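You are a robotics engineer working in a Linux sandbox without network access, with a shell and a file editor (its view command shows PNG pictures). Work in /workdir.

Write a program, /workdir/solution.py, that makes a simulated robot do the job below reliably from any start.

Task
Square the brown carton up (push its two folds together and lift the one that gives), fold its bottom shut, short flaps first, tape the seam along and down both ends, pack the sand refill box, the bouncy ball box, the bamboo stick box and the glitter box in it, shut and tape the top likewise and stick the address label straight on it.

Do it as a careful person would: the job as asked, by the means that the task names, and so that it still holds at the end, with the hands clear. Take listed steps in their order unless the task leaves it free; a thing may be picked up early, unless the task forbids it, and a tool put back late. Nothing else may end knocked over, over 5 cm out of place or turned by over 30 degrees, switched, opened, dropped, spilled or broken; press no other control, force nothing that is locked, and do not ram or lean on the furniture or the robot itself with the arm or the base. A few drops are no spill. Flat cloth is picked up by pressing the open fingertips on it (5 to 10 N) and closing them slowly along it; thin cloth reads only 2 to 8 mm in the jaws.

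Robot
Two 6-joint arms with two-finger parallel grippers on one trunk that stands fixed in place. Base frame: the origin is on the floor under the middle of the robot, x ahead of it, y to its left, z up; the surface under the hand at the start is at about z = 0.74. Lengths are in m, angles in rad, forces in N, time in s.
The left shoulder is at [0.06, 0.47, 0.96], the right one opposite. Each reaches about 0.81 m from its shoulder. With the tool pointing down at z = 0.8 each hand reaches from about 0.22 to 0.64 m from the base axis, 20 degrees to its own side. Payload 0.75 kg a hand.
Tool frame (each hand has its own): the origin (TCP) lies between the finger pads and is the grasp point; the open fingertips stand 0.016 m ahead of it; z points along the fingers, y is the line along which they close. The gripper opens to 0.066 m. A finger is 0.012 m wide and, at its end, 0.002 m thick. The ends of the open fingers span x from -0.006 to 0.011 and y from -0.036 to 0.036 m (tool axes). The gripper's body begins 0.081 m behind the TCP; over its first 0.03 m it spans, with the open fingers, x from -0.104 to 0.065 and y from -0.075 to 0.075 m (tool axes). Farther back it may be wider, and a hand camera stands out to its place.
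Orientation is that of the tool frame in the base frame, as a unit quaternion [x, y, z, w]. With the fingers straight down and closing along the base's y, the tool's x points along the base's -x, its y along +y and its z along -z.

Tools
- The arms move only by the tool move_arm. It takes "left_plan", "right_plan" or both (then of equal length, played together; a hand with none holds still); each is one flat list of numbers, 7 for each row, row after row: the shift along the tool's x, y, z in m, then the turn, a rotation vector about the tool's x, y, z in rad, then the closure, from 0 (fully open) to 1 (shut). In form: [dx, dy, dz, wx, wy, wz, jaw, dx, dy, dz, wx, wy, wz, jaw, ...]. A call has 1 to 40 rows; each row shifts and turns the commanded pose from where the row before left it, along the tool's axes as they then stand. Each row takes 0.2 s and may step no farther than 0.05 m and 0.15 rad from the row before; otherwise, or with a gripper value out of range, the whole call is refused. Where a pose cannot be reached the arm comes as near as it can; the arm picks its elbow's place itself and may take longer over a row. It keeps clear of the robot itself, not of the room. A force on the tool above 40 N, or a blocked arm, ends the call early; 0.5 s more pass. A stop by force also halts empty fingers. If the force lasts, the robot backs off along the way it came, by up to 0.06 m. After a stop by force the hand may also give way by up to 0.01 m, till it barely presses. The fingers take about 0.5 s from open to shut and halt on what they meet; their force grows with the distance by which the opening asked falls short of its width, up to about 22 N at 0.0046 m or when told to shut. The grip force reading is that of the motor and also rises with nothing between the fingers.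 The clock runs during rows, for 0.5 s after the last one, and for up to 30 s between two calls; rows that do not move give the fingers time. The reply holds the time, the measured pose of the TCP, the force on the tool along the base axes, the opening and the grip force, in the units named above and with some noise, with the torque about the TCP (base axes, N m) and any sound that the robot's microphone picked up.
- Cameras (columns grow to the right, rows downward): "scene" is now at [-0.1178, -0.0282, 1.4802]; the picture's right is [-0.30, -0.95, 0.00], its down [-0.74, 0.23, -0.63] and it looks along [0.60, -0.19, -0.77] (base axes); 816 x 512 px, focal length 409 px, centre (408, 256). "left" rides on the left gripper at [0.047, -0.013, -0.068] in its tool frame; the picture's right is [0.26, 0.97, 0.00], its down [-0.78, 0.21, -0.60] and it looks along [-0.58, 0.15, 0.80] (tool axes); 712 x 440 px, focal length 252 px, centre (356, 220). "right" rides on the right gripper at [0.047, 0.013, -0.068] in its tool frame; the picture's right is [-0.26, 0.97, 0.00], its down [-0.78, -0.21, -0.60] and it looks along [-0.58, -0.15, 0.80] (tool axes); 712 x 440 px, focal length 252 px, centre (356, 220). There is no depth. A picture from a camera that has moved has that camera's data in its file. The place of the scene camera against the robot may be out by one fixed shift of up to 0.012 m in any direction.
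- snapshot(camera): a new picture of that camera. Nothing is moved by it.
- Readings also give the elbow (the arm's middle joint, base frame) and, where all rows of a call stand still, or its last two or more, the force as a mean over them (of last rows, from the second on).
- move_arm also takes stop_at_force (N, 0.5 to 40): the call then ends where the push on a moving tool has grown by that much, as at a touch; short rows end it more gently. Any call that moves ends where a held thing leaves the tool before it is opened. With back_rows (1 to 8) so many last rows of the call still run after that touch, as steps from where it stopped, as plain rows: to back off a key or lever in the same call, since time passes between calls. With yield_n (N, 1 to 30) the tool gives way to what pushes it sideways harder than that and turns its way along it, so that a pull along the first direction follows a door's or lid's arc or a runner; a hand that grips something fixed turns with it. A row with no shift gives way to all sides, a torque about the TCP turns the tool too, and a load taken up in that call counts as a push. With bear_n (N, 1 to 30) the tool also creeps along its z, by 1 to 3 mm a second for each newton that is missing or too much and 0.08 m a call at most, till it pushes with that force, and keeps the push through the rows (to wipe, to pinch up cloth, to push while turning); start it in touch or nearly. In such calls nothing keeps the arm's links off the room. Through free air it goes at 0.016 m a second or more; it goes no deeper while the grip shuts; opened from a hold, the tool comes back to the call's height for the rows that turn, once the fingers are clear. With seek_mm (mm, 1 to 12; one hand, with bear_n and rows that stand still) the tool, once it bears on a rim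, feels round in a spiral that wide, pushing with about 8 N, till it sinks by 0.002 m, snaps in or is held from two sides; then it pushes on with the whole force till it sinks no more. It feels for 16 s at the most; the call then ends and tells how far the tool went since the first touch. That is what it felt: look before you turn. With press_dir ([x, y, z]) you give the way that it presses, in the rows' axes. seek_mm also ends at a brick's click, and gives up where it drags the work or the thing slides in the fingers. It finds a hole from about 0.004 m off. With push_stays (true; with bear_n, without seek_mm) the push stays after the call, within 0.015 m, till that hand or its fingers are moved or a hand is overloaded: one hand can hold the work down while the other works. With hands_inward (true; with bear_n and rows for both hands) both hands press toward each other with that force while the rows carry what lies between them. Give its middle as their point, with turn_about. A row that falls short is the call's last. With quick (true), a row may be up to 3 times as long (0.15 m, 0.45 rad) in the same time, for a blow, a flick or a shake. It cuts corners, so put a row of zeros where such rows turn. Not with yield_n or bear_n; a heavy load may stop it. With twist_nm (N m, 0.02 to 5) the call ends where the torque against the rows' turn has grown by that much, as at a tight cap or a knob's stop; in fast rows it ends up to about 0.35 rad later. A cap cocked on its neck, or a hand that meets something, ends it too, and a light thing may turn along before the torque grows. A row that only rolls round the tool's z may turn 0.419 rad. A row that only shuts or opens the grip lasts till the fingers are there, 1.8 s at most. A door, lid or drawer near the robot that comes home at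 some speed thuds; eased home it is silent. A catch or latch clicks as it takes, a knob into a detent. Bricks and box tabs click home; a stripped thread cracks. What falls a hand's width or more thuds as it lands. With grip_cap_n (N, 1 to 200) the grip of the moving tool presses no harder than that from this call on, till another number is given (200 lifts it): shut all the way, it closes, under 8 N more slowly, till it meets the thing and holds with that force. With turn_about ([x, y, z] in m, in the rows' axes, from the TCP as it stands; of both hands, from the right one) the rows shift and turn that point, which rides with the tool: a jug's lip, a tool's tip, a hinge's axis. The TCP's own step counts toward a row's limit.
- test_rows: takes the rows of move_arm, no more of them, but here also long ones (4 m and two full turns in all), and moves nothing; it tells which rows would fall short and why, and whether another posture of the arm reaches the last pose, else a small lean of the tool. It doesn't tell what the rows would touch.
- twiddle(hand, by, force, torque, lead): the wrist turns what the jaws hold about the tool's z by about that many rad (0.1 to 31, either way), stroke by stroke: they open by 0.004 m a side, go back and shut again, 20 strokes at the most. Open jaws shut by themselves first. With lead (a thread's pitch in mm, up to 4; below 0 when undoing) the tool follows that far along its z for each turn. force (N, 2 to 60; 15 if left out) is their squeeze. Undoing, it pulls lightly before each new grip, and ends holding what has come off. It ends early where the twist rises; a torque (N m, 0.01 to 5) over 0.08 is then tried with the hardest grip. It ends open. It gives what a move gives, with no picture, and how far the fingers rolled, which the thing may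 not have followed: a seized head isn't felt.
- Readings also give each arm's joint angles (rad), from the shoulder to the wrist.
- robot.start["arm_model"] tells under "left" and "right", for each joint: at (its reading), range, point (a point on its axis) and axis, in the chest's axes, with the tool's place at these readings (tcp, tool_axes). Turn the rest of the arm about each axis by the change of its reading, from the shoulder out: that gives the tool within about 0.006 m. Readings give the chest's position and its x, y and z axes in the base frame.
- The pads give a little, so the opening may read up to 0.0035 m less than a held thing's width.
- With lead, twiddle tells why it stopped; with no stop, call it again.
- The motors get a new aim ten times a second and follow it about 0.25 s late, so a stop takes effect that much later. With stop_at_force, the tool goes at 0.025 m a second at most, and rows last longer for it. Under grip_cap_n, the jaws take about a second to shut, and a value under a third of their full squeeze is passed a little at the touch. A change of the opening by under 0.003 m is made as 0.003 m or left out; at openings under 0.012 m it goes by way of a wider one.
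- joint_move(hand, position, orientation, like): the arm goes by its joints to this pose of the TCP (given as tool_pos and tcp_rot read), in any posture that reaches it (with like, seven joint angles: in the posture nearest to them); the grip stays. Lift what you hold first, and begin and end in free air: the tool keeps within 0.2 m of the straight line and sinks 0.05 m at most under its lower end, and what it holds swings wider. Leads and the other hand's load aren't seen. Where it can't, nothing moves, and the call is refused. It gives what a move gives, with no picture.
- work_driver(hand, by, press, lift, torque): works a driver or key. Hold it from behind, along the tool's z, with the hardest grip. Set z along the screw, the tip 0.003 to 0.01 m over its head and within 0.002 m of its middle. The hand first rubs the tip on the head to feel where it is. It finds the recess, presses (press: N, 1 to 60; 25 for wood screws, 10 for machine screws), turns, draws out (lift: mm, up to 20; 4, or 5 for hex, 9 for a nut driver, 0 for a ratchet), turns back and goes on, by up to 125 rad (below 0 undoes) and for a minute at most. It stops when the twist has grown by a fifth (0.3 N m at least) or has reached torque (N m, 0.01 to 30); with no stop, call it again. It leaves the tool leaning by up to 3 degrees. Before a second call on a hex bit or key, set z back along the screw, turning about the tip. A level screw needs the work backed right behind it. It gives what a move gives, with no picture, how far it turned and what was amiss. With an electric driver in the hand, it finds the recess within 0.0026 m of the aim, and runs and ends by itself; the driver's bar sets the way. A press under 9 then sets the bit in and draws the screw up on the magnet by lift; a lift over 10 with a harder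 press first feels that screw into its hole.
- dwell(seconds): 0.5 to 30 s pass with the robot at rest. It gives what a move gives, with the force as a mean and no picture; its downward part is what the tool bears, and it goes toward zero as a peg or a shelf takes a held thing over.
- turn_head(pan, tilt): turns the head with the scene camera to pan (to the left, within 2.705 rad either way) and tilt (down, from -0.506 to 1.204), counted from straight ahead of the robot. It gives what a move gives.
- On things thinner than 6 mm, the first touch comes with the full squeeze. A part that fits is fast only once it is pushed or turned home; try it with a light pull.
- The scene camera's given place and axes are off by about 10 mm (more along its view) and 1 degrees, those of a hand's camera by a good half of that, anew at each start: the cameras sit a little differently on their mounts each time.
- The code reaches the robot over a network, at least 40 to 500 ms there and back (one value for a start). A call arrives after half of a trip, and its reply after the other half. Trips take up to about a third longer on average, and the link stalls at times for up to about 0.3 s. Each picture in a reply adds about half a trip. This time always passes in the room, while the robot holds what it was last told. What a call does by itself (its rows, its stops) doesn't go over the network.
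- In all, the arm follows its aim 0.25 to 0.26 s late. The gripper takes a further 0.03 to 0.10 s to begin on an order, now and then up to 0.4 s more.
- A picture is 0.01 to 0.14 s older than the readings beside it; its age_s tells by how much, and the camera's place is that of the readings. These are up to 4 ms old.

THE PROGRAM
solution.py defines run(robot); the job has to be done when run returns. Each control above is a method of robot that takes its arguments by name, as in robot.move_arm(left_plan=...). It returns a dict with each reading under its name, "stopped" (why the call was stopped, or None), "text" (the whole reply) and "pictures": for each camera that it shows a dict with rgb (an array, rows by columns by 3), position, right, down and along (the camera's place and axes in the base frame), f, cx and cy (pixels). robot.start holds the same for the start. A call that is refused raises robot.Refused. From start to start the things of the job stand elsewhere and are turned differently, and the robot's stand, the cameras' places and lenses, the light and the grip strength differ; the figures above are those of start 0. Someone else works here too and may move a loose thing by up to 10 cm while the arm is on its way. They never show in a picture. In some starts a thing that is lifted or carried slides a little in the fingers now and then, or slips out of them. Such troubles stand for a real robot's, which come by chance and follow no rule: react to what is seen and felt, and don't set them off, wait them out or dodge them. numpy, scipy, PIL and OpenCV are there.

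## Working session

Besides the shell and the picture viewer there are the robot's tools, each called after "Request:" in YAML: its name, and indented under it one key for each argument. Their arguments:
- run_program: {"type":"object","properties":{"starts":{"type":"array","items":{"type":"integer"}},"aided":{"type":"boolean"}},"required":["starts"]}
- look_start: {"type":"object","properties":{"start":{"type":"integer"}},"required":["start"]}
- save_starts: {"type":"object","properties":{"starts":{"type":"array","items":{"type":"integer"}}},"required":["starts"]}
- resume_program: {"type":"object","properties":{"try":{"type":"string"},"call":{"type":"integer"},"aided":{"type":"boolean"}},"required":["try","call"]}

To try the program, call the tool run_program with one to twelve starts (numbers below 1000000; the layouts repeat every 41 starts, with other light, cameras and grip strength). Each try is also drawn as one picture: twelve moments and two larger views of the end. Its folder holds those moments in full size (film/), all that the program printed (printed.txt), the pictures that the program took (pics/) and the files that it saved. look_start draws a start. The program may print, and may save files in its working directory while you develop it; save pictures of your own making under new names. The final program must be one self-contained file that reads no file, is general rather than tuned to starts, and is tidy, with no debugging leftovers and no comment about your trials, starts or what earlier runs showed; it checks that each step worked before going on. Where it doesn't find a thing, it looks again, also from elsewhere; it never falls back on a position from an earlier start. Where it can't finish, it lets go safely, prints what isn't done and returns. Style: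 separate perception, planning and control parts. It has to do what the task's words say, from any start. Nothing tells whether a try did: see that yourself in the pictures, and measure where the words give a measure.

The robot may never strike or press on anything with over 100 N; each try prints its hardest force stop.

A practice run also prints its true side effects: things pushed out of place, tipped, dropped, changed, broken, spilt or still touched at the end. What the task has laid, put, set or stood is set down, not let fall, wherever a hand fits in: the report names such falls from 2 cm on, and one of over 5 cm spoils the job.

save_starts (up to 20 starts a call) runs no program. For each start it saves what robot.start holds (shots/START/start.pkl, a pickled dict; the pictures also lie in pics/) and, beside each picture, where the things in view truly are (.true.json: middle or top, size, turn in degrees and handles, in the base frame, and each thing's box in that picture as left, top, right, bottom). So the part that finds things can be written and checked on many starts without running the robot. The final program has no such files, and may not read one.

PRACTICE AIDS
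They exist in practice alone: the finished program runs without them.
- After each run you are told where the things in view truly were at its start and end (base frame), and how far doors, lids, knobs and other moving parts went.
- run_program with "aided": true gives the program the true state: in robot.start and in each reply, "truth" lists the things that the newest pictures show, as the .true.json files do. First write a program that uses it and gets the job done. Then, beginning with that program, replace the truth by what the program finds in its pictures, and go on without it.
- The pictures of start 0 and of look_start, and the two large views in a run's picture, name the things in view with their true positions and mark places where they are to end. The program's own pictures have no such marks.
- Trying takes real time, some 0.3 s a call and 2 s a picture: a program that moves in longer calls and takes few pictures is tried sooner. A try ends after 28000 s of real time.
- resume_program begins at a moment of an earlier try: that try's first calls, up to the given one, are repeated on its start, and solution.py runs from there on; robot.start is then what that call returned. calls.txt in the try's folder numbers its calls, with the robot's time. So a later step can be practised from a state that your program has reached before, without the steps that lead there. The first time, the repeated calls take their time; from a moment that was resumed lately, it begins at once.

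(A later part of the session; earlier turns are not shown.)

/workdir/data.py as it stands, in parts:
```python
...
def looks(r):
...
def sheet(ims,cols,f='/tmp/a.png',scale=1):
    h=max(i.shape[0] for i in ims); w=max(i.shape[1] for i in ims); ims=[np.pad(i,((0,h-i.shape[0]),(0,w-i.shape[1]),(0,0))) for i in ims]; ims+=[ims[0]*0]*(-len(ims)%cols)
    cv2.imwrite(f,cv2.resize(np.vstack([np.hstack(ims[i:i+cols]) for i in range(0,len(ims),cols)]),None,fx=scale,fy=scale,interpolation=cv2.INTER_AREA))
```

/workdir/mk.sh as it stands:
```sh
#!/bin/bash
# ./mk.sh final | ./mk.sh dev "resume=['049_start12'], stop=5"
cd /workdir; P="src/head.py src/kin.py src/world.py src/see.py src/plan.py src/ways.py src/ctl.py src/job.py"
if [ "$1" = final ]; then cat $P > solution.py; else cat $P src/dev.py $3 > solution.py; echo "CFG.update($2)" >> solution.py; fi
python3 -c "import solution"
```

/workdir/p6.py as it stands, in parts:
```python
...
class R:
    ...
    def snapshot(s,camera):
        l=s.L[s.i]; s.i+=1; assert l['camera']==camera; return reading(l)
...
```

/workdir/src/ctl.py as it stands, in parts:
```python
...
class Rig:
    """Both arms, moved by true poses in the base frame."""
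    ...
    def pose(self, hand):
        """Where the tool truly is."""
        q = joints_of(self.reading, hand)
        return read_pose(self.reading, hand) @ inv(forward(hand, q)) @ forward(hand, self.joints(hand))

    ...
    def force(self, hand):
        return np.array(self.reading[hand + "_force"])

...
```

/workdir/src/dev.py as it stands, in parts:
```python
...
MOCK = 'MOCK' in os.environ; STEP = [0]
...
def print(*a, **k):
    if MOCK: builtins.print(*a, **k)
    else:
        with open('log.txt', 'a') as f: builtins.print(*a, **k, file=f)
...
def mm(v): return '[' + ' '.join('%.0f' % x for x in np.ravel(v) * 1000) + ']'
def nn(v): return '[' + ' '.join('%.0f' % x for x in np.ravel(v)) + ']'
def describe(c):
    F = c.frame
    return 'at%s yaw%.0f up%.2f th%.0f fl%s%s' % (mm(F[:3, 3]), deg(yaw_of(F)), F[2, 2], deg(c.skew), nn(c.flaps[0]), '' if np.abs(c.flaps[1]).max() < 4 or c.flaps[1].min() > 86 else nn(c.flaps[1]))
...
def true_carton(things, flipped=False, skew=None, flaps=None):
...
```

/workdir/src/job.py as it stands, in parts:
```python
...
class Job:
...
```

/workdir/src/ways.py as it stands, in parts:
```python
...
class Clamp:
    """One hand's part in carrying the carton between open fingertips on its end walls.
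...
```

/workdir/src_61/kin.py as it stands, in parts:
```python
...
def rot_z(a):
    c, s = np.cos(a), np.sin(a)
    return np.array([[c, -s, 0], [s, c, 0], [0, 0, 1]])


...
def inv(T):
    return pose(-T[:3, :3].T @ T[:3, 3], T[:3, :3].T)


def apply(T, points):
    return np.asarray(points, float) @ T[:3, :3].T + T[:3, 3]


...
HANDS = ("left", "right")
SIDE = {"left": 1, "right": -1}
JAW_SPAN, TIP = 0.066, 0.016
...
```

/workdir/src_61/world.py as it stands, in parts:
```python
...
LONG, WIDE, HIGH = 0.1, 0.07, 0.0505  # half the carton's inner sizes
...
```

```bash
cd /workdir; cat > lg.sh <<'E'
#!/bin/bash
# ./lg.sh RUN FROMSTEP TOSTEP
awk -v a=$2 -v b=${3:-$2} '/^## [0-9]/{s=$2} s>=a && s<=b' runs/$1/log.txt | sed "s/'//g; s/ 0\.[0-9]s sup/ sup/; s/ up1.00//; s/carton at//; s/pics [0-9]* //; s/heard: //" | cut -c1-${4:-150}
E
for n in 0 1 2 3 4 6 7 8 9 10; do echo "== $n"; grep -h "TROUBLE\|BAD\|STOP" runs/061_start$n/log.txt | sed "s/'//g" | cut -c1-170 | head -4; grep "^##" runs/061_start$n/log.txt | tail -1; done
```

```text
== 0
t300 slr 0.5s sup0.91 carton at[387 -117 861] yaw140 up1.00 th87 fl[52 -1 71 -1] err [-3 1 -1]0.4 th-0 [19 0 -1 -1] BAD
t356 slr 0.5s sup-1.00 carton at[386 -70 861] yaw-177 up1.00 th87 fl[79 -1 88 28] err None BAD
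!! TROUBLE t356 fold the bottoms long flaps the long flaps do not stay down []
!! TROUBLE t367 fold the bottoms long flaps the right hand cannot work at [ 0.47 -0.23  0.89] [set_for:2105, carry:2081, reach_carton:1844, reach:1838, begin:1729]
## 5 fold the bottom's long flaps: t317 call 196 pics 64 real 601
== 1
t282 slr 0.7s sup0.52 carton at[349 -129 861] yaw153 up1.00 th69 fl[0 0 0 0] err [11 -5 -1]3.1 th8 [-3 4 1 2] BAD
!! TROUBLE t479 fold the bottoms long flaps the long flaps do not stay down []
!! TROUBLE t489 fold the bottoms long flaps the right hand cannot work at [ 0.47 -0.23  0.89] [set_for:2105, carry:2081, reach_carton:1844, reach:1838, begin:1729]
!! TROUBLE t496 fold the bottoms long flaps the right hand cannot work at [ 0.47 -0.23  0.89] [set_for:2105, carry:2081, reach_carton:1844, reach:1838, begin:1729]
## 5 fold the bottom's long flaps: t429 call 267 pics 93 real 876
== 2
   t205.7 STOP stopped in row 10 (right hand): the held thing left the tool; the commanded pose is now the measured one
t249 slr 0.7s sup0.55 carton at[340 -135 861] yaw153 up1.00 th67 fl[-0 0 -0 0] err [46 -13 -1]4.1 th39 [-3 2 2 1] BAD
!! TROUBLE t275 stand the carton up the right hand cannot work at [ 0.48 -0.22  0.87] [carry:2081, reach_carton:1844, reach:1838, begin:1729]
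!! TROUBLE t286 stand the carton up the right hand cannot work at [ 0.48 -0.22  0.87] [carry:2081, reach_carton:1844, reach:1838, begin:1729]
## 3 stand the carton up: t229 call 146 pics 41 real 405
== 3
   t228.1 STOP stopped in row 10 (right hand): the held thing left the tool; the commanded pose is now the measured one
!! TROUBLE t541 tape the bottom the tape does not stick [up_first_wall:2367]
!! TROUBLE t969 tape the top the tape gun has slipped in the fingers []
!! TROUBLE t1016 tape the top the tape gun has slipped in the fingers []
## 13 tape the top: t938 call 562 pics 179 real 1983
== 4
   t242.0 STOP stopped in row 5 (right hand): the held thing left the tool; the commanded pose is now the measured one
   t616.8 STOP stopped in row 6 (right hand): the force on the tool passed its limit at 42 N (the readings are from after the
!! TROUBLE t972 tape the top the tape gun has slipped in the fingers []
!! TROUBLE t1020 tape the top the tape gun has slipped in the fingers []
## 13 tape the top: t941 call 526 pics 170 real 1858
== 6
   t247.3 STOP stopped in row 10 (right hand): the held thing left the tool; the commanded pose is now the measured one
!! TROUBLE t324 stand the carton up the right hand cannot work at [ 0.5  -0.22  0.87] [carry:2081, reach_carton:1844, reach:1838, begin:1729]
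!! TROUBLE t336 stand the carton up the right hand cannot work at [ 0.5  -0.22  0.87] [carry:2081, reach_carton:1844, reach:1838, begin:1729]
!! TROUBLE t344 stand the carton up the right hand cannot work at [ 0.5  -0.22  0.87] [carry:2081, reach_carton:1844, reach:1838, begin:1729]
## 3 stand the carton up: t272 call 148 pics 43 real 450
== 7
!! TROUBLE t68 make room the sand refill box is out of reach [move_box:1868, nudge_box:1915]
!! TROUBLE t146 make room the sand refill box is out of reach [move_box:1868, nudge_box:1915]
!! TROUBLE t156 make room the sand refill box is out of reach [move_box:1868, nudge_box:1915]
## 1 make room: t62 call 30 pics 14 real 91
== 8
   t216.3 STOP stopped in row 5 (right hand): the held thing left the tool; the commanded pose is now the measured one
t259 slr 0.6s sup-1.00 carton at[333 -150 855] yaw135 up0.41 th88 fl[-0 0 0 0] err None BAD
!! TROUBLE t259 stand the carton up the carton does not stand []
t268 sr 0.3s sup0.31 carton at[333 -150 855] yaw135 up0.41 th88 fl[-0 2 0 0] err [27 21 -48]-7.3 th-3 [0 -2 0 0] BAD
## 3 stand the carton up: t241 call 159 pics 47 real 426
== 9
   t144.1 STOP stopped in row 3 (left hand): the held thing left the tool; the commanded pose is now the measured one
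   t224.4 STOP stopped in row 10 (right hand): the held thing left the tool; the commanded pose is now the measured one
!! TROUBLE t294 stand the carton up the right hand cannot work at [ 0.48 -0.22  0.87] [carry:2081, reach_carton:1844, reach:1838, begin:1729]
!! TROUBLE t304 stand the carton up the right hand cannot work at [ 0.48 -0.22  0.87] [carry:2081, reach_carton:1844, reach:1838, begin:1729]
## 3 stand the carton up: t248 call 163 pics 48 real 440
== 10
   t232.2 STOP stopped in row 9 (right hand): the held thing left the tool; the commanded pose is now the measured one
t278 slr 0.7s sup0.51 carton at[351 -133 861] yaw151 up1.00 th70 fl[-0 0 0 0] err [25 -10 -1]4.8 th23 [-3 2 1 2] BAD
t306 slr 0.5s sup0.54 carton at[451 -72 861] yaw161 up1.00 th70 fl[-0 0 0 0] err [19 -3 -1]4.4 th20 [-3 3 1 3] BAD
!! TROUBLE t306 stand the carton up the right hand cannot work at [ 0.48 -0.22  0.87] [carry:2081, reach_carton:1844, reach:1838, begin:1729]
## 3 stand the carton up: t256 call 146 pics 41 real 421
```

```bash
cd /workdir && ./lg.sh 061_start2 2 3; ./lg.sh 061_start9 2 3 | tail -9; ./lg.sh 061_start8 2 3 | tail -7; ./lg.sh 061_start0 2 5 | tail -14
```

```text
## 2 square the carton up: t153 call 94 real 251
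t156 sr sup0.90 [415 -174 747] yaw92 up0.00 th2 fl[0 0 0 0] err [6 4 -0]0.9 th-0 [0 0 0 0] 
t161 sr sup0.91 [379 -154 747] yaw89 up-0.00 th2 fl[0 0 0 0] err [6 4 -0]0.6 th-0 [0 -0 0 0] 
t165 slr sup0.91 [379 -154 746] yaw89 up0.00 th2 fl[0 0 -0 0] err [6 4 -0]0.6 th-0 [0 -0 0 0] 
t180 slr sup0.90 [382 -132 779] yaw89 up0.00 th30 fl[0 0 -0 0] err [7 4 -0]0.7 th-1 [0 -0 0 0] 
t187 slr sup0.88 [383 -135 775] yaw89 up-0.00 th26 fl[0 0 -0 0] err [6 4 -0]0.6 th-0 [0 0 0 0] 
t192 slr sup0.88 [383 -135 775] yaw89 up-0.00 th26 fl[0 0 -0 0] err [6 4 -0]0.6 th-0 [0 0 0 0] 
   t205.7 STOP stopped in row 10 (right hand): the held thing left the tool; the commanded pose is now the measured one
t229 slr sup0.83 [386 -79 814] yaw90 up0.00 th92 fl[-0 0 -0 0] err [8 5 -0]0.5 th0 [0 -0 0 0] 
## 3 stand the carton up: t229 call 146 real 405
t235 slr sup0.90 [386 -79 814] yaw90 up0.00 th92 fl[-0 0 -0 0] err [8 4 -0]0.2 th0 [0 -0 0 0] 
t249 slr sup0.55 [340 -135 861] yaw153 th67 fl[-0 0 -0 0] err [46 -13 -1]4.1 th39 [-3 2 2 1] BAD
t257 slr sup0.93 [340 -135 861] yaw153 th67 fl[-0 0 -0 0] err [7 3 -1]0.6 th-0 [1 2 3 -0] 
t275 slr sup0.83 [438 -73 861] yaw161 th70 fl[-0 0 -0 0] err [8 4 -1]0.6 th0 [-0 2 4 -1] 
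!! TROUBLE t275 stand the carton up the right hand cannot work at [ 0.48 -0.22  0.87] [carry:2081, reach_carton:1844, reach:1838, begin:1729]
t286 s sup0.78 [438 -73 862] yaw161 th70 fl[-0 0 -0 0] err [8 4 -1]-0.1 th-0 [-3 2 5 -1] 
!! TROUBLE t286 stand the carton up the right hand cannot work at [ 0.48 -0.22  0.87] [carry:2081, reach_carton:1844, reach:1838, begin:1729]
t292 s sup0.77 [438 -73 862] yaw161 th70 fl[-0 0 -0 0] err [8 4 -1]-0.1 th-0 [-3 1 5 -1] 
!! TROUBLE t292 stand the carton up the right hand cannot work at [ 0.48 -0.22  0.87] [carry:2081, reach_carton:1844, reach:1838, begin:1729]
t299 s sup0.79 [438 -73 862] yaw161 th70 fl[-0 0 -0 0] err [8 4 -1]-0.1 th-0 [-3 1 5 -0] 
t268 slr sup0.58 [359 -123 861] yaw150 th67 fl[-0 0 0 0] err [0 -3 -1]0.5 th2 [1 1 2 1] 
t276 slr sup0.90 [359 -123 862] yaw150 th67 fl[-0 0 0 0] err [-3 -1 -1]-1.0 th-0 [1 0 0 -0] 
t294 slr sup0.90 [451 -66 861] yaw161 th70 fl[-0 0 0 0] err [-3 -2 -1]-1.2 th-0 [0 0 -1 0] 
!! TROUBLE t294 stand the carton up the right hand cannot work at [ 0.48 -0.22  0.87] [carry:2081, reach_carton:1844, reach:1838, begin:1729]
t304 s sup0.90 [451 -66 862] yaw161 th70 fl[-0 0 0 0] err [-2 -3 -1]-1.2 th-0 [0 -0 -0 0] 
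!! TROUBLE t304 stand the carton up the right hand cannot work at [ 0.48 -0.22  0.87] [carry:2081, reach_carton:1844, reach:1838, begin:1729]
t311 s sup0.90 [451 -66 862] yaw161 th70 fl[-0 0 0 0] err [-2 -3 -1]-1.2 th0 [0 -0 -0 0] 
!! TROUBLE t311 stand the carton up the right hand cannot work at [ 0.48 -0.22  0.87] [carry:2081, reach_carton:1844, reach:1838, begin:1729]
t317 s sup0.90 [451 -66 862] yaw161 th70 fl[-0 0 0 0] err [-2 -2 -1]-1.2 th-0 [0 -0 -0 0] 
t259 slr sup-1.00 [333 -150 855] yaw135 up0.41 th88 fl[-0 0 0 0] err None BAD
!! TROUBLE t259 stand the carton up the carton does not stand []
t268 sr sup0.31 [333 -150 855] yaw135 up0.41 th88 fl[-0 2 0 0] err [27 21 -48]-7.3 th-3 [0 -2 0 0] BAD
!! TROUBLE t268 stand the carton up the right hand cannot work at [ 0.48 -0.23  0.87] [carry:2081, reach_carton:1844, reach:1838, begin:1729]
t274 sr sup-1.00 [333 -150 855] yaw135 up0.41 th88 fl[-0 2 0 0] err None BAD
!! TROUBLE t274 stand the carton up the right hand cannot work at [ 0.48 -0.23  0.87] [carry:2081, reach_carton:1844, reach:1838, begin:1729]
t280 sr sup-1.00 [333 -150 854] yaw135 up0.41 th88 fl[-0 2 0 0] err None BAD
## 4 fold the bottoms short flaps: t276 call 172 real 500
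t285 slr sup0.90 [380 -110 862] yaw135 th85 fl[-0 0 0 0] err [-2 1 -1]-0.2 th-1 [2 1 2 -2] 
t300 slr sup0.91 [387 -117 861] yaw140 th87 fl[52 -1 71 -1] err [-3 1 -1]0.4 th-0 [19 0 -1 -1] BAD
t303 slr sup0.86 [387 -117 861] yaw140 th87 fl[52 -1 71 -1] err [-2 1 -1]0.2 th-1 [-0 1 -1 -1] 
t317 slr sup0.90 [388 -117 861] yaw141 th88 fl[73 -1 75 -1] err [-3 1 -1]0.1 th-1 [-2 0 -0 -1] 
## 5 fold the bottoms long flaps: t317 call 196 real 601
t324 slr sup0.79 [388 -117 861] yaw141 th88 fl[73 -1 75 -1] err [-3 1 -1]0.1 th-0 [-0 0 0 -1] 
t356 slr sup-1.00 [386 -70 861] yaw-177 th87 fl[79 -1 88 28] err None BAD
!! TROUBLE t356 fold the bottoms long flaps the long flaps do not stay down []
t367 s sup0.94 [384 -67 861] yaw-179 th88 fl[79 -1 88 27] err [-1 2 -1]0.5 th-0 [-2 -0 -1 2] 
!! TROUBLE t367 fold the bottoms long flaps the right hand cannot work at [ 0.47 -0.23  0.89] [set_for:2105, carry:2081, reach_carton:1844, reach:1838
t374 s sup0.94 [384 -67 861] yaw-179 th88 fl[79 -1 88 27] err [-2 2 -1]0.5 th-0 [-3 -0 -1 2] 
!! TROUBLE t374 fold the bottoms long flaps the right hand cannot work at [ 0.47 -0.23  0.89] [set_for:2105, carry:2081, reach_carton:1844, reach:1838
t380 s sup0.94 [384 -67 861] yaw-179 th88 fl[79 -1 88 27] err [-2 2 -1]0.5 th-0 [-4 -0 -1 2] 
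```

View /workdir/runs/061_start2/film.png

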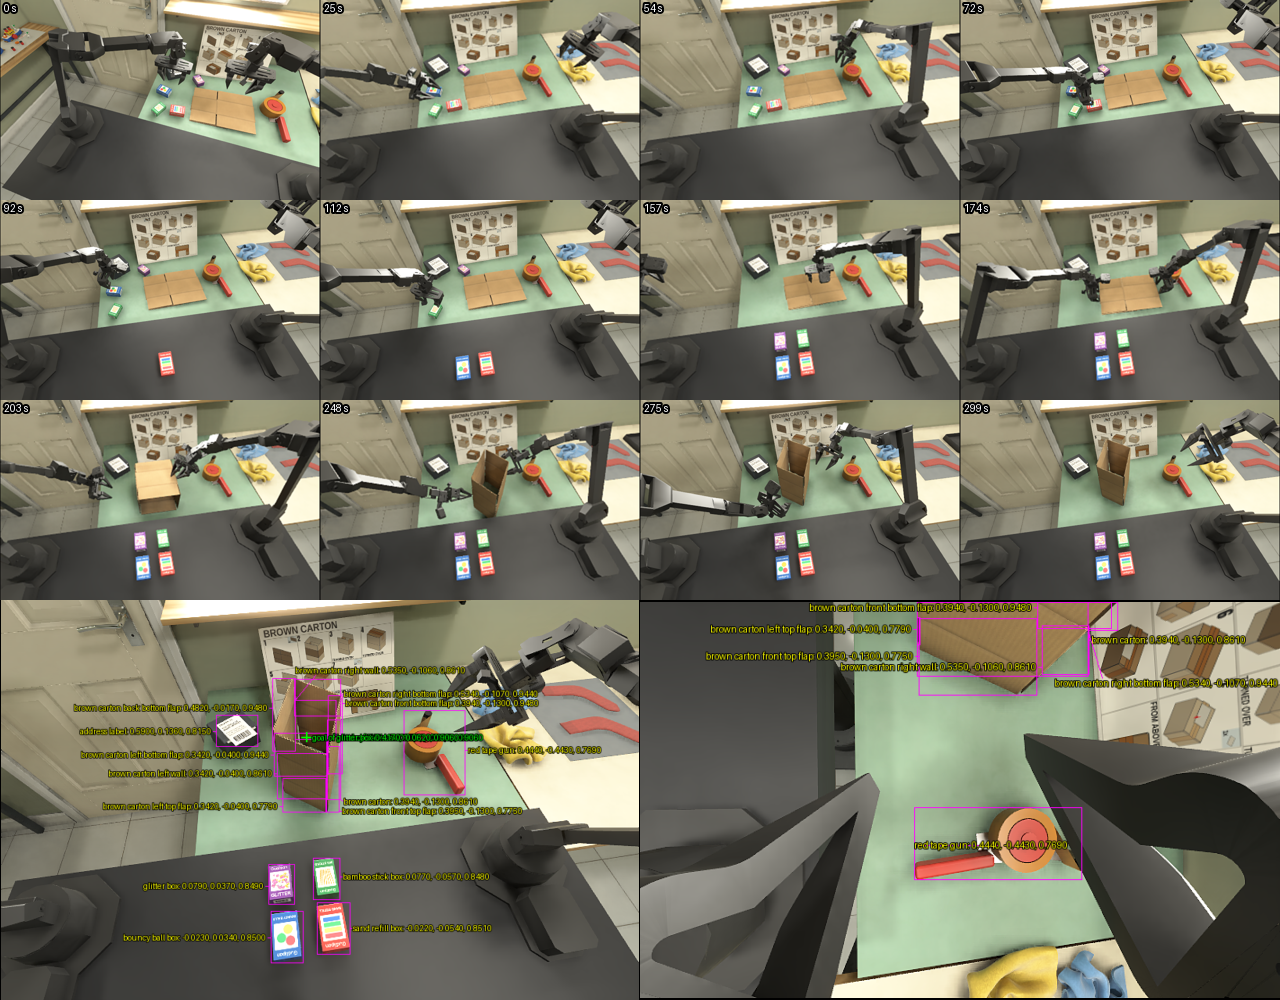

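```bash
cd /workdir && ./lg.sh 061_start3 3 13 140 | grep -v "roll \|rip\|tape run" | cut -c1-130 | awk '!/ sup0\.[7-9].* err \[-?[0-9] -?[0-9] -?[0-9]\]/ || /th[0-9]/' | head -75
```

```text
## 3 stand the carton up: t252 call 147 real 446
t259 slr sup0.87 [395 -72 814] yaw92 up-0.00 th92 fl[-0 0 0 0] err [3 0 -0]-0.5 th0 [0 -0 0 0] 
t274 slr sup0.60 [349 -129 861] yaw151 th70 fl[-0 0 0 0] err [3 -1 -1]0.5 th0 [-1 2 3 1] 
t283 slr sup0.90 [349 -129 861] yaw151 th70 fl[-0 2 0 0] err [2 1 -1]0.3 th-1 [1 -2 2 1] 
t302 slr sup0.90 [347 -130 861] yaw107 th98 fl[-0 0 0 0] err [2 0 -1]1.0 th-1 [1 2 2 -0] 
t307 slr sup0.90 [347 -131 862] yaw107 th98 fl[-0 0 0 0] err [2 1 -1]-0.4 th-1 [-1 2 2 1] 
t326 slr sup0.86 [400 -90 861] yaw85 th97 fl[-0 0 0 0] err [2 0 -1]-0.3 th-0 [0 1 -1 0] 
t332 slr sup0.87 [399 -91 861] yaw85 th97 fl[-0 0 0 0] err [2 -0 -1]-0.4 th-0 [0 1 0 0] 
t352 slr sup0.91 [398 -95 861] yaw89 th97 fl[-0 0 0 0] err [2 1 -1]-0.5 th0 [2 0 -1 1] 
## 4 fold the bottoms short flaps: t352 call 206 real 684
t359 slr sup0.93 [398 -95 862] yaw89 th97 fl[-0 0 0 0] err [2 1 -1]-0.1 th-0 [2 1 -1 1] 
t370 slr sup0.88 [420 -70 861] yaw106 th97 fl[-0 0 0 1] err [3 1 -1]0.2 th-1 [-1 -1 1 -2] 
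t376 slr sup0.93 [419 -70 862] yaw106 th97 fl[-0 0 0 0] err [2 1 -1]-0.1 th-1 [-2 1 1 -1] 
t387 slr sup0.72 [418 -76 861] yaw108 th98 fl[-0 0 0 -1] err [3 1 -1]0.3 th-1 [2 -0 1 1] 
t392 slr sup0.93 [418 -76 862] yaw108 th98 fl[-0 0 0 0] err [2 1 -1]0.0 th-1 [-2 1 1 -0] 
t403 slr sup0.86 [423 -70 861] yaw108 th98 fl[-0 0 0 -0] err [3 1 -1]0.1 th-1 [-2 -0 1 0] 
t411 slr sup0.94 [423 -70 862] yaw108 th98 fl[-0 0 0 0] err [3 0 -1]-0.3 th0 [1 1 2 1] 
t427 slr sup0.92 [422 -70 861] yaw107 th91 fl[74 0 71 0] err [4 1 -1]-0.2 th0 [-2 -0 1 0] 
## 5 fold the bottoms long flaps: t427 call 261 real 853
t445 slr sup0.86 [422 -70 861] yaw107 th91 fl[74 0 71 0] err [3 1 -1]-0.2 th-0 [-0 -0 1 0] 
t479 slr sup0.90 [440 -68 861] yaw117 th90 fl[85 39 86 38] err [5 1 -1]0.4 th-1 [-2 -3 -1 2] 
## 6 tape the bottom: t479 call 287 real 966
t490 slr sup0.88 [440 -68 861] yaw117 th90 fl[85 39 86 38] err [2 0 -1]0.4 th-0 [-1 0 1 2] 
t500 slr sup0.79 [366 -119 861] yaw133 th90 fl[85 38 85 38] err [3 -0 -1]0.3 th1 [-1 1 -2 1] 
t528 sl sup0.83 [366 -119 861] yaw133 th90 fl[85 38 85 38] err [3 0 -1]0.1 th-1 [-2 -0 -3 -1] 
t528 gun in hand: tilt 25.9 at [49 0 3] o22 f29 true tilt 26.0 (world 83) roller off [-1 4 2]
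!! TROUBLE t541 tape the bottom the tape does not stick [up_first_wall:2367]
t568 s sup0.93 [376 -83 861] yaw123 th90 fl[83 38 87 36] err [4 0 -0]-0.4 th-0 [-3 7 -5 13] 
t573 slr sup0.89 [376 -83 861] yaw123 th90 fl[87 50 87 50] err [3 -0 -1]0.2 th0 [-5 1 -6 -0] 
t584 slr sup0.82 [365 -119 861] yaw133 th90 fl[87 50 87 50] err [3 -0 -1]0.5 th1 [-2 2 -7 -0] 
t609 sl sup0.91 [365 -119 861] yaw133 th90 fl[87 50 87 50] err [3 -0 -1]0.1 th-0 [-2 1 -9 -1] 
t609 gun in hand: tilt 25.9 at [52 0 3] o22 f29 true tilt 25.7 (world 82) roller off [-2 4 2]
   t655.6 snap
t657 sl sup0.93 [365 -117 861] yaw133 th90 fl[90 90 90 90] err [4 -0 -1]0.3 th-0 [-0 -3 -8 -2] 
## 7 put the tape gun back: t657 call 393 real 1402
## 8 turn the carton over: t673 call 399 real 1435
t692 sl sup0.92 [365 -117 861] yaw133 th90 fl[90 90 90 90] err [4 -0 -1]0.1 th-0 [0 -2 -10 -2] 
t710 slr sup0.85 [380 -82 793] yaw105 th90 fl[-0 0 0 1] err [1 1 -0]0.1 th0 [2 0 1 0] 
## 9 spread the top flaps: t710 call 416 real 1513
t719 slr sup0.91 [380 -82 793] yaw105 th90 fl[-0 0 0 1] err [1 1 -0]-0.4 th0 [2 2 0 -1] 
t741 slr sup0.84 [373 -78 792] yaw102 th90 fl[0 -21 0 -26] err [2 1 -0]0.5 th0 [1 1 0 -3] 
## 10 pack the boxes: t741 call 432 real 1585
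t767 sr sand r shows True [2 3 -2]tilt 0
t767 sr sup0.88 [371 -80 793] yaw102 th90 fl[0 -21 0 -27] err [1 1 -0]0.1 th-0 [0 1 1 -3] 
t793 sr bouncy shows True [-4 2 -2]tilt 0
t793 sr sup0.91 [368 -82 793] yaw102 th90 fl[0 -21 0 -28] err [1 2 -0]-0.1 th0 [3 2 0 -5] 
t823 sr bamboo shows True [-6 4 -2]tilt 0
t823 sr sup0.88 [368 -82 793] yaw101 th90 fl[0 -21 0 -28] err [2 1 -0]0.2 th-0 [0 2 1 -3] 
t852 sr glitte shows True [3 4 -2]tilt 0
t852 sr sup0.91 [368 -82 793] yaw102 th90 fl[0 -21 0 -28] err [1 2 -0]-0.2 th0 [3 4 0 -6] 
## 11 fold the tops short flaps: t852 call 512 real 1811
t861 slr sup0.90 [368 -82 792] yaw102 th90 fl[0 -21 0 -28] err [2 1 -0]0.1 th-0 [2 4 -0 -4] 
t872 slr sup0.89 [376 -108 792] yaw128 th90 fl[0 -16 0 -28] err [2 0 -0]0.3 th-1 [1 -4 2 1] 
t881 slr sup0.85 [376 -108 792] yaw128 th90 fl[0 -21 0 -28] err [2 -0 -0]0.2 th-0 [0 2 2 1] 
t897 slr sup0.84 [376 -108 792] yaw128 th90 fl[64 -21 64 -28] err [2 1 -0]0.1 th0 [1 2 -1 -2] 
## 12 fold the tops long flaps: t897 call 539 real 1895
t904 slr sup0.80 [377 -108 792] yaw128 th90 fl[64 -21 64 -28] err [1 0 -0]0.4 th0 [1 2 1 -1] 
t938 slr sup0.84 [376 -111 793] yaw127 th90 fl[86 47 86 38] err [2 1 -0]-0.1 th0 [-3 3 -4 -0] 
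## 13 tape the top: t938 call 562 real 1983
t969 sl sup0.86 [376 -111 792] yaw128 th90 fl[86 47 86 38] err [2 2 -0]0.1 th1 [-3 1 -4 -0] 
t969 gun in hand: tilt 26.8 at [51 1 2] o22 f29 true tilt 26.7 (world 83) roller off [-1 4 2]
!! TROUBLE t969 tape the top the tape gun has slipped in the fingers []
t994 s sup0.87 [378 -110 792] yaw128 th90 fl[80 49 81 36]
t1016 sl sup0.86 [376 -111 792] yaw128 th90 fl[86 47 86 38] err [1 1 -0]0.2 th0 [-8 1 -5 -0] 
t1016 gun in hand: tilt 24.3 at [50 0 3] o22 f29 true tilt 24.7 (world 81) roller off [-1 2 0]
!! TROUBLE t1016 tape the top the tape gun has slipped in the fingers []
t1042 s sup0.86 [378 -110 792] yaw128 th89 fl[77 48 81 36]
t1065 sl sup0.86 [376 -111 792] yaw128 th90 fl[86 47 86 38] err [1 1 -0]0.4 th0 [-9 0 -4 -0] 
t1065 gun in hand: tilt 24.4 at [49 0 2] o22 f29 true tilt 24.4 (world 81) roller off [-1 2 2]
!! TROUBLE t1065 tape the top the tape gun has slipped in the fingers []
t1091 s sup0.87 [376 -110 791] yaw127 th90 fl[77 48 86 38] err [1 0 1]0.4 th-0 [-1 1 -5 -2] 
```

```bash
cd /workdir && cat > /tmp/x62.py <<'E'
def tips_on(rig, c):
    out = ''
    for h in HANDS:
        W_ = c.frame @ pose((SIDE[h] * LONG, 0, 0), rot_z(c.skew - np.pi / 2))
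        out += ' %s%s%sF%s' % (h[0], *[mm(apply(inv(W_) @ rig.pose(h), (0, s * 0.034, TIP))) for s in (1, -1)], nn(W_[:3, :3].T @ rig.force(h)))
    return out
_go = Rig.go
def go(rig, left=None, right=None, **k):
    if MOCK or not isinstance(left, list) or len(left) < 9 or not k.get('persist'): return _go(rig, left, right, **k)
    for i in range(0, len(left), 4):
        c = true_carton(rig.robot.snapshot(camera='scene')['truth'], False, np.pi / 2); print('  ', i, describe(c)[:40], tips_on(rig, c))
        _go(rig, left[i:i + 4], right[i:i + 4], **k)
    c = true_carton(rig.robot.snapshot(camera='scene')['truth'], False, np.pi / 2); print('   end', describe(c)[:40], tips_on(rig, c))
Rig.go = go
_ci = Clamp.__init__
def ci(s, hand, way, height, *kind): s.kind = kind; _ci(s, hand, way, height, *kind)
Clamp.__init__ = ci
_rc = Job.reach_carton
def rc(s, *a):
    r = _rc(s, *a); print('  keys', [getattr(k, 'kind', k) for k in r[1].values()]); return r
Job.reach_carton = rc
Job.attempt = lambda s, step: step()
E
./mk.sh dev "resume=['061_start2'],stop=4,rescue=True,watch=900" /tmp/x62.py; grep -n "" runs/061_start2/calls.txt | sed -n '144,149p'; ls runs/061_start3/pics | wc -l; python3 - <<'E'
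from data import *
L=looks('061_start3'); print([(i,l['step'],l['camera'][0]) for i,l in enumerate(L) if 'gun' in l['tag'] or 'grip_on_gun' in l['tag']][:8])
ims=[cv2.imread(l['file']) for l in L if ('gun' in l['tag'] or 'grip_on_gun' in l['tag']) and l['camera']=='right'][:2]
sheet(ims,2)
E
```

```text
144:144 229.5 s snapshot
145:145 229.7 s snapshot
146:146 229.8 s snapshot
147:147 235.4 s move_arm
148:148 235.5 s snapshot
149:149 235.8 s snapshot
418
[(101, 6, 's'), (102, 6, 'r'), (105, 6, 'r'), (106, 6, 's'), (107, 6, 's'), (108, 6, 'r'), (116, 6, 's'), (117, 6, 'r')]
```

Request:
resume_program:
  try: "061_start2"
  call: 146
  aided: true

```text
start 2: the program crashed; ended at 288 s after 66 calls; force stops 0; side effects: order sand is still touched; order sticks is still touched; order balls is still touched; order glitter is still touched; picture: runs/062_start2/film.png
truly, at the start (base frame, m): brown carton middle [0.412, -0.105, 0.742], turned -88.0 degrees; sand refill box middle [0.318, 0.062, 0.758], turned -174.0 degrees; brown carton inside top [0.367, -0.106, 0.813], turned -88.0 degrees; bouncy ball box middle [0.434, 0.172, 0.757], turned -14.0 degrees; bamboo stick box middle [0.302, 0.164, 0.755], turned -118.0 degrees; glitter box middle [0.577, -0.014, 0.756], turned 128.0 degrees; address label middle [0.59, 0.136, 0.815], turned -58.0 degrees; brown carton left bottom flap middle [0.328, -0.078, 0.748], turned to 0.0 degrees (shut 90.0, open 0.0); brown carton front bottom flap middle [0.325, -0.108, 0.742], turned to 0.0 degrees (shut 90.0, open 0.0); brown carton back bottom flap middle [0.331, -0.248, 0.751], turned to 0.0 degrees (shut 90.0, open 0.0); brown carton left wall middle [0.41, -0.074, 0.748], turned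 to 2.0 degrees (shut 90.0, open 0.0); brown carton back wall middle [0.418, -0.244, 0.751], turned to 178.0 degrees (shut 90.0, open 0.0); brown carton left top flap middle [0.493, -0.071, 0.748], turned to 0.0 degrees (shut 90.0, open 0.0); label feeder middle [0.612, 0.149, 0.777], turned -58.0 degrees; brown carton front top flap middle [0.498, -0.101, 0.742], turned to 0.0 degrees (shut 90.0, open 0.0); brown carton back top flap middle [0.504, -0.241, 0.751], turned to 0.0 degrees (shut 90.0, open 0.0)
truly, at the end (base frame, m): brown carton middle [0.322, -0.199, 0.861], turned -1.0 degrees; sand refill box middle [-0.022, -0.054, 0.851], turned 90.0 degrees; brown carton inside top [0.323, -0.127, 0.906], turned -1.0 degrees; bouncy ball box middle [-0.023, 0.034, 0.85], turned 90.0 degrees; bamboo stick box middle [0.077, -0.057, 0.848], turned 90.0 degrees; glitter box middle [0.079, 0.037, 0.849], turned -91.0 degrees; address label middle [0.59, 0.136, 0.815], turned -58.0 degrees; brown carton right wall middle [0.45, -0.134, 0.861], turned to 68.3 degrees (shut 90.0, open 0.0); brown carton back wall middle [0.376, -0.066, 0.861], turned to 111.7 degrees (shut 90.0, open 0.0); brown carton right bottom flap middle [0.45, -0.135, 0.944], turned to -0.0 degrees (shut 90.0, open 0.0); brown carton left wall middle [0.247, -0.13, 0.861], turned to 68.3 degrees (shut 90.0, open 0.0); brown carton right top flap middle [0.45, -0.135, 0.779], turned to -0.0 degrees (shut 90.0, open 0.0); brown carton back bottom flap middle [0.376, -0.066, 0.948], turned to 0.0 degrees (shut 90.0, open 0.0); brown carton left bottom flap middle [0.247, -0.13, 0.944], turned to -0.0 degrees (shut 90.0, open 0.0); brown carton back top flap middle [0.376, -0.066, 0.775], turned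 to 0.0 degrees (shut 90.0, open 0.0); brown carton left top flap middle [0.247, -0.13, 0.779], turned to -0.0 degrees (shut 90.0, open 0.0)
truly, parts that move: brown carton left bottom flap turns from 90 (shut) to 0 (open) degrees: 0 at the start, 0 to 0 on the way, -0 at the end; brown carton front bottom flap turns from 90 (shut) to 0 (open) degrees: 0 at the start, 0 to 0.2 on the way, 0.2 at the end; brown carton back bottom flap turns from 90 (shut) to 0 (open) degrees: 0 at the start, 0 to 0 on the way, 0 at the end; brown carton left wall turns from 90 (shut) to 0 (open) degrees: 2 at the start, 2 to 135 on the way, 68.3 at the end; brown carton back wall turns from 90 (shut) to 0 (open) degrees: 178 at the start, 45 to 178 on the way, 111.7 at the end; brown carton left top flap turns from 90 (shut) to 0 (open) degrees: 0 at the start, 0 to 0 on the way, -0 at the end; brown carton front top flap turns from 90 (shut) to 0 (open) degrees: 0 at the start, 0 to 6.7 on the way, 6.7 at the end; brown carton back top flap turns from 90 (shut) to 0 (open) degrees: 0 at the start, -0.1 to 0 on the way, 0 at the end
Traceback (most recent call last):
  File "solution.py", line 2633, in run
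    if job.attempt(logged): return
       ~~~~~~~~~~~^^^^^^^^
  File "solution.py", line 2656, in <lambda>
    Job.attempt = lambda s, step: step()
                                  ~~~~^^
  File "solution.py", line 2630, in logged
    try: step()
         ~~~~^^
  File "solution.py", line 2120, in stand_up
    self.carry(partial(shearing, place=place, beyond=np.sign(off) * rad(25) + 0.8 * off, rows=25))
    ~~~~~~~~~~^^^^^^^^^^^^^^^^^^^^^^^^^^^^^^^^^^^^^^^^^^^^^^^^^^^^^^^^^^^^^^^^^^^^^^^^^^^^^^^^^^^^
  File "solution.py", line 2081, in carry
    carton, keys = self.reach_carton(options_for, ("carton", "table"))
                   ~~~~~~~~~~~~~~~~~^^^^^^^^^^^^^^^^^^^^^^^^^^^^^^^^^^
  File "solution.py", line 2654, in rc
    r = _rc(s, *a); print('  keys', [getattr(k, 'kind', k) for k in r[1].values()]); return r
  File "solution.py", line 1844, in reach_carton
    keys = self.reach(touching, **options_for(planned))
  File "solution.py", line 1838, in reach
    return self.rig.begin(self.room.blocks(), self.room.blocks(*touching), options, rest)
           ~~~~~~~~~~~~~~^^^^^^^^^^^^^^^^^^^^^^^^^^^^^^^^^^^^^^^^^^^^^^^^^^^^^^^^^^^^^^^^
  File "solution.py", line 1729, in begin
    raise Trouble(f"the {hand} hand cannot work at {np.round(own[0][1][-1][:3, 3], 2)}")
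solution.Trouble: the right hand cannot work at [ 0.48 -0.22  0.87]
```

View /tmp/a.png

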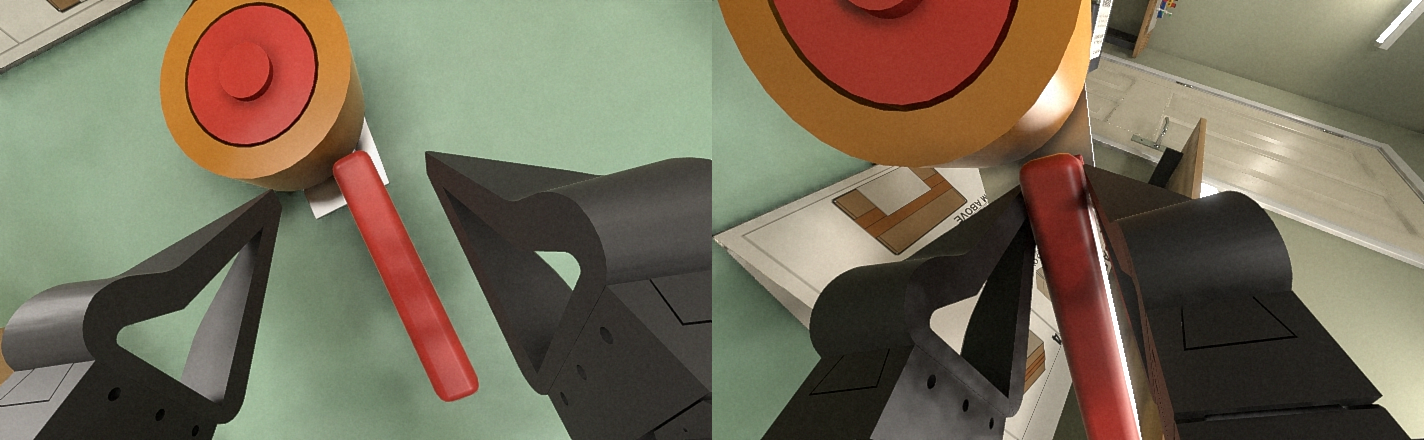

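```bash
cd /workdir && ./lg.sh 062_start2 3 3 200
```

```text
## 3 stand the carton up: t230 call 146 real 0
t235 slr sup0.89 [386 -79 814] yaw90 up0.00 th92 fl[-0 0 -0 0] err [8 4 -0]0.2 th0 [0 -0 0 0] 
  keys [(230, 1, -28, -20, -46), (-50, 1, -40, 40, 40)]
   0 at[391 -78 813] yaw89 up-0.00 th94 fl[-0  l[12 24 20][12 -19 -33]F[21 -12 11] r[-2 -22 18][-1 21 -34]F[-18 -8 12]
   4 at[391 -77 885] yaw89 up0.00 th93 fl[-0   l[13 24 20][13 -18 -33]F[2 9 -8] r[-2 -22 18][-1 22 -34]F[-8 8 0]
   8 at[390 -82 887] yaw96 up0.27 th93 fl[-0   l[11 22 19][12 -21 -34]F[8 -6 -1] r[-2 -24 19][-1 20 -33]F[-12 -2 -2]
   12 at[389 -88 889] yaw105 up0.53 th90 fl[-0  l[9 21 19][10 -23 -33]F[8 -5 0] r[-6 -26 19][-6 18 -33]F[-14 4 -14]
   16 at[385 -96 890] yaw115 up0.72 th88 fl[-0  l[7 19 21][8 -22 -33]F[5 4 -10] r[-11 -27 21][-10 18 -30]F[-9 7 -6]
   20 at[379 -103 890] yaw122 up0.87 th89 fl[-  l[7 18 23][8 -22 -33]F[18 2 -5] r[-12 -30 20][-11 17 -28]F[-9 4 -1]
   24 at[374 -111 887] yaw130 up0.97 th86 fl[-  l[8 16 25][10 -25 -29]F[15 4 -6] r[-12 -32 23][-12 16 -26]F[-5 6 4]
   end at[348 -127 861] yaw146 th68 fl[-  l[8 -35 21][14 -79 -31]F[12 2 7] r[-11 -32 26][-15 12 -26]F[-1 8 6]
t253 slr sup0.39 [348 -127 861] yaw146 th68 fl[-0 0 -0 0] err [22 15 -1]-7.2 th13 [1 1 3 9] BAD
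t262 slr sup0.91 [348 -127 862] yaw146 th68 fl[-0 0 -0 0] err [8 4 -1]0.6 th0 [2 2 3 0] 
  keys [(0, 1, 55), (0, 1, 45)]
   0 at[330 -130 862] yaw155 th60 fl[-  l[5 -72 -4][4 -4 -3]F[16 -4 -0] r[-12 -39 -4][-13 29 -4]F[-7 -16 -5]
   4 at[326 -138 861] yaw156 th64 fl[-  l[5 -106 -1][3 -38 -0]F[-14 5 -4] r[-12 -36 0][-13 32 1]F[6 13 0]
   8 at[323 -149 862] yaw161 th65 fl[-  l[1 -151 -1][-1 -83 -0]F[-5 4 -3] r[-14 -27 1][-16 41 1]F[5 12 0]
   12 at[349 -121 862] yaw166 th51 fl[-  l[25 -149 -0][2 -85 -0]F[16 -4 1] r[-13 26 0][-36 90 1]F[3 15 1]
   16 at[355 -117 862] yaw166 th48 fl[-  l[32 -147 -0][3 -85 -0]F[15 -2 0] r[-11 36 -0][-40 97 0]F[3 14 0]
   20 at[355 -117 862] yaw166 th47 fl[-  l[32 -147 -0][3 -85 -0]F[13 -2 1] r[-12 36 -0][-41 97 0]F[3 13 2]
   24 at[355 -117 862] yaw166 th47 fl[-  l[33 -147 0][3 -85 -0]F[12 -1 2] r[-11 36 -0][-41 97 0]F[1 11 2]
   28 at[356 -117 862] yaw166 th47 fl[-  l[33 -146 0][3 -85 -0]F[11 -1 1] r[-11 36 -0][-41 97 0]F[1 10 2]
   32 at[356 -117 862] yaw166 th47 fl[-  l[33 -146 -0][3 -85 -0]F[10 -2 2] r[-11 36 -0][-41 97 0]F[1 9 1]
   36 at[356 -117 862] yaw166 th47 fl[-  l[33 -146 -0][4 -85 -0]F[9 -2 2] r[-12 36 -0][-41 97 1]F[-1 7 2]
   40 at[353 -121 862] yaw170 th54 fl[-  l[12 -151 -3][-0 -84 -3]F[-15 6 -4] r[-13 29 -1][-26 96 -1]F[-2 -3 2]
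   44 at[351 -131 861] yaw175 th67 fl[-  l[-23 -149 -1][-5 -83 -0]F[-13 10 -4] r[-16 17 -1][2 82 -0]F[-12 -12 -4]
   end at[349 -132 861] yaw179 th68 fl[-  l[-34 -144 -1][-5 -83 -1]F[-2 0 4] r[-26 16 -3][3 77 -3]F[-2 -2 4]
t287 slr sup0.89 [349 -132 861] yaw179 th68 fl[-0 0 -0 0] err [8 4 -1]0.5 th1 [-2 2 3 1] 
!! TROUBLE t287 stand the carton up the right hand cannot work at [ 0.48 -0.22  0.87] [carry:2081, rc:2654, reach_carton:1844, reach:1838, begin:1729]
```

```bash
cd /workdir && ls runs/062_start2/pics | head -30 | tr '\n' ' '; python3 - <<'E'
from data import *
import glob
F=sorted(glob.glob('runs/062_start2/pics/*scene.png')); F=[f for f in F if '000_' not in f]
ims=[cv2.resize(cv2.imread(f)[20:300,200:600],None,fx=1.25,fy=1.25,interpolation=cv2.INTER_CUBIC) for f in (F[1],F[4],F[6],F[7],F[8],F[9])]
sheet(ims,3)
E
```

```text
174_right.json 174_right.png 176_scene.json 176_scene.png 177_left.json 177_left.png 178_right.json 178_right.png 183_scene.json 183_scene.png 185_scene.json 185_scene.png 187_scene.json 187_scene.png 189_scene.json 189_scene.png 191_scene.json 191_scene.png 193_scene.json 193_scene.png 195_scene.json 195_scene.png 197_scene.json 197_scene.png 200_scene.json 200_scene.png 201_left.json 201_left.png 202_right.json 202_right.png 
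```

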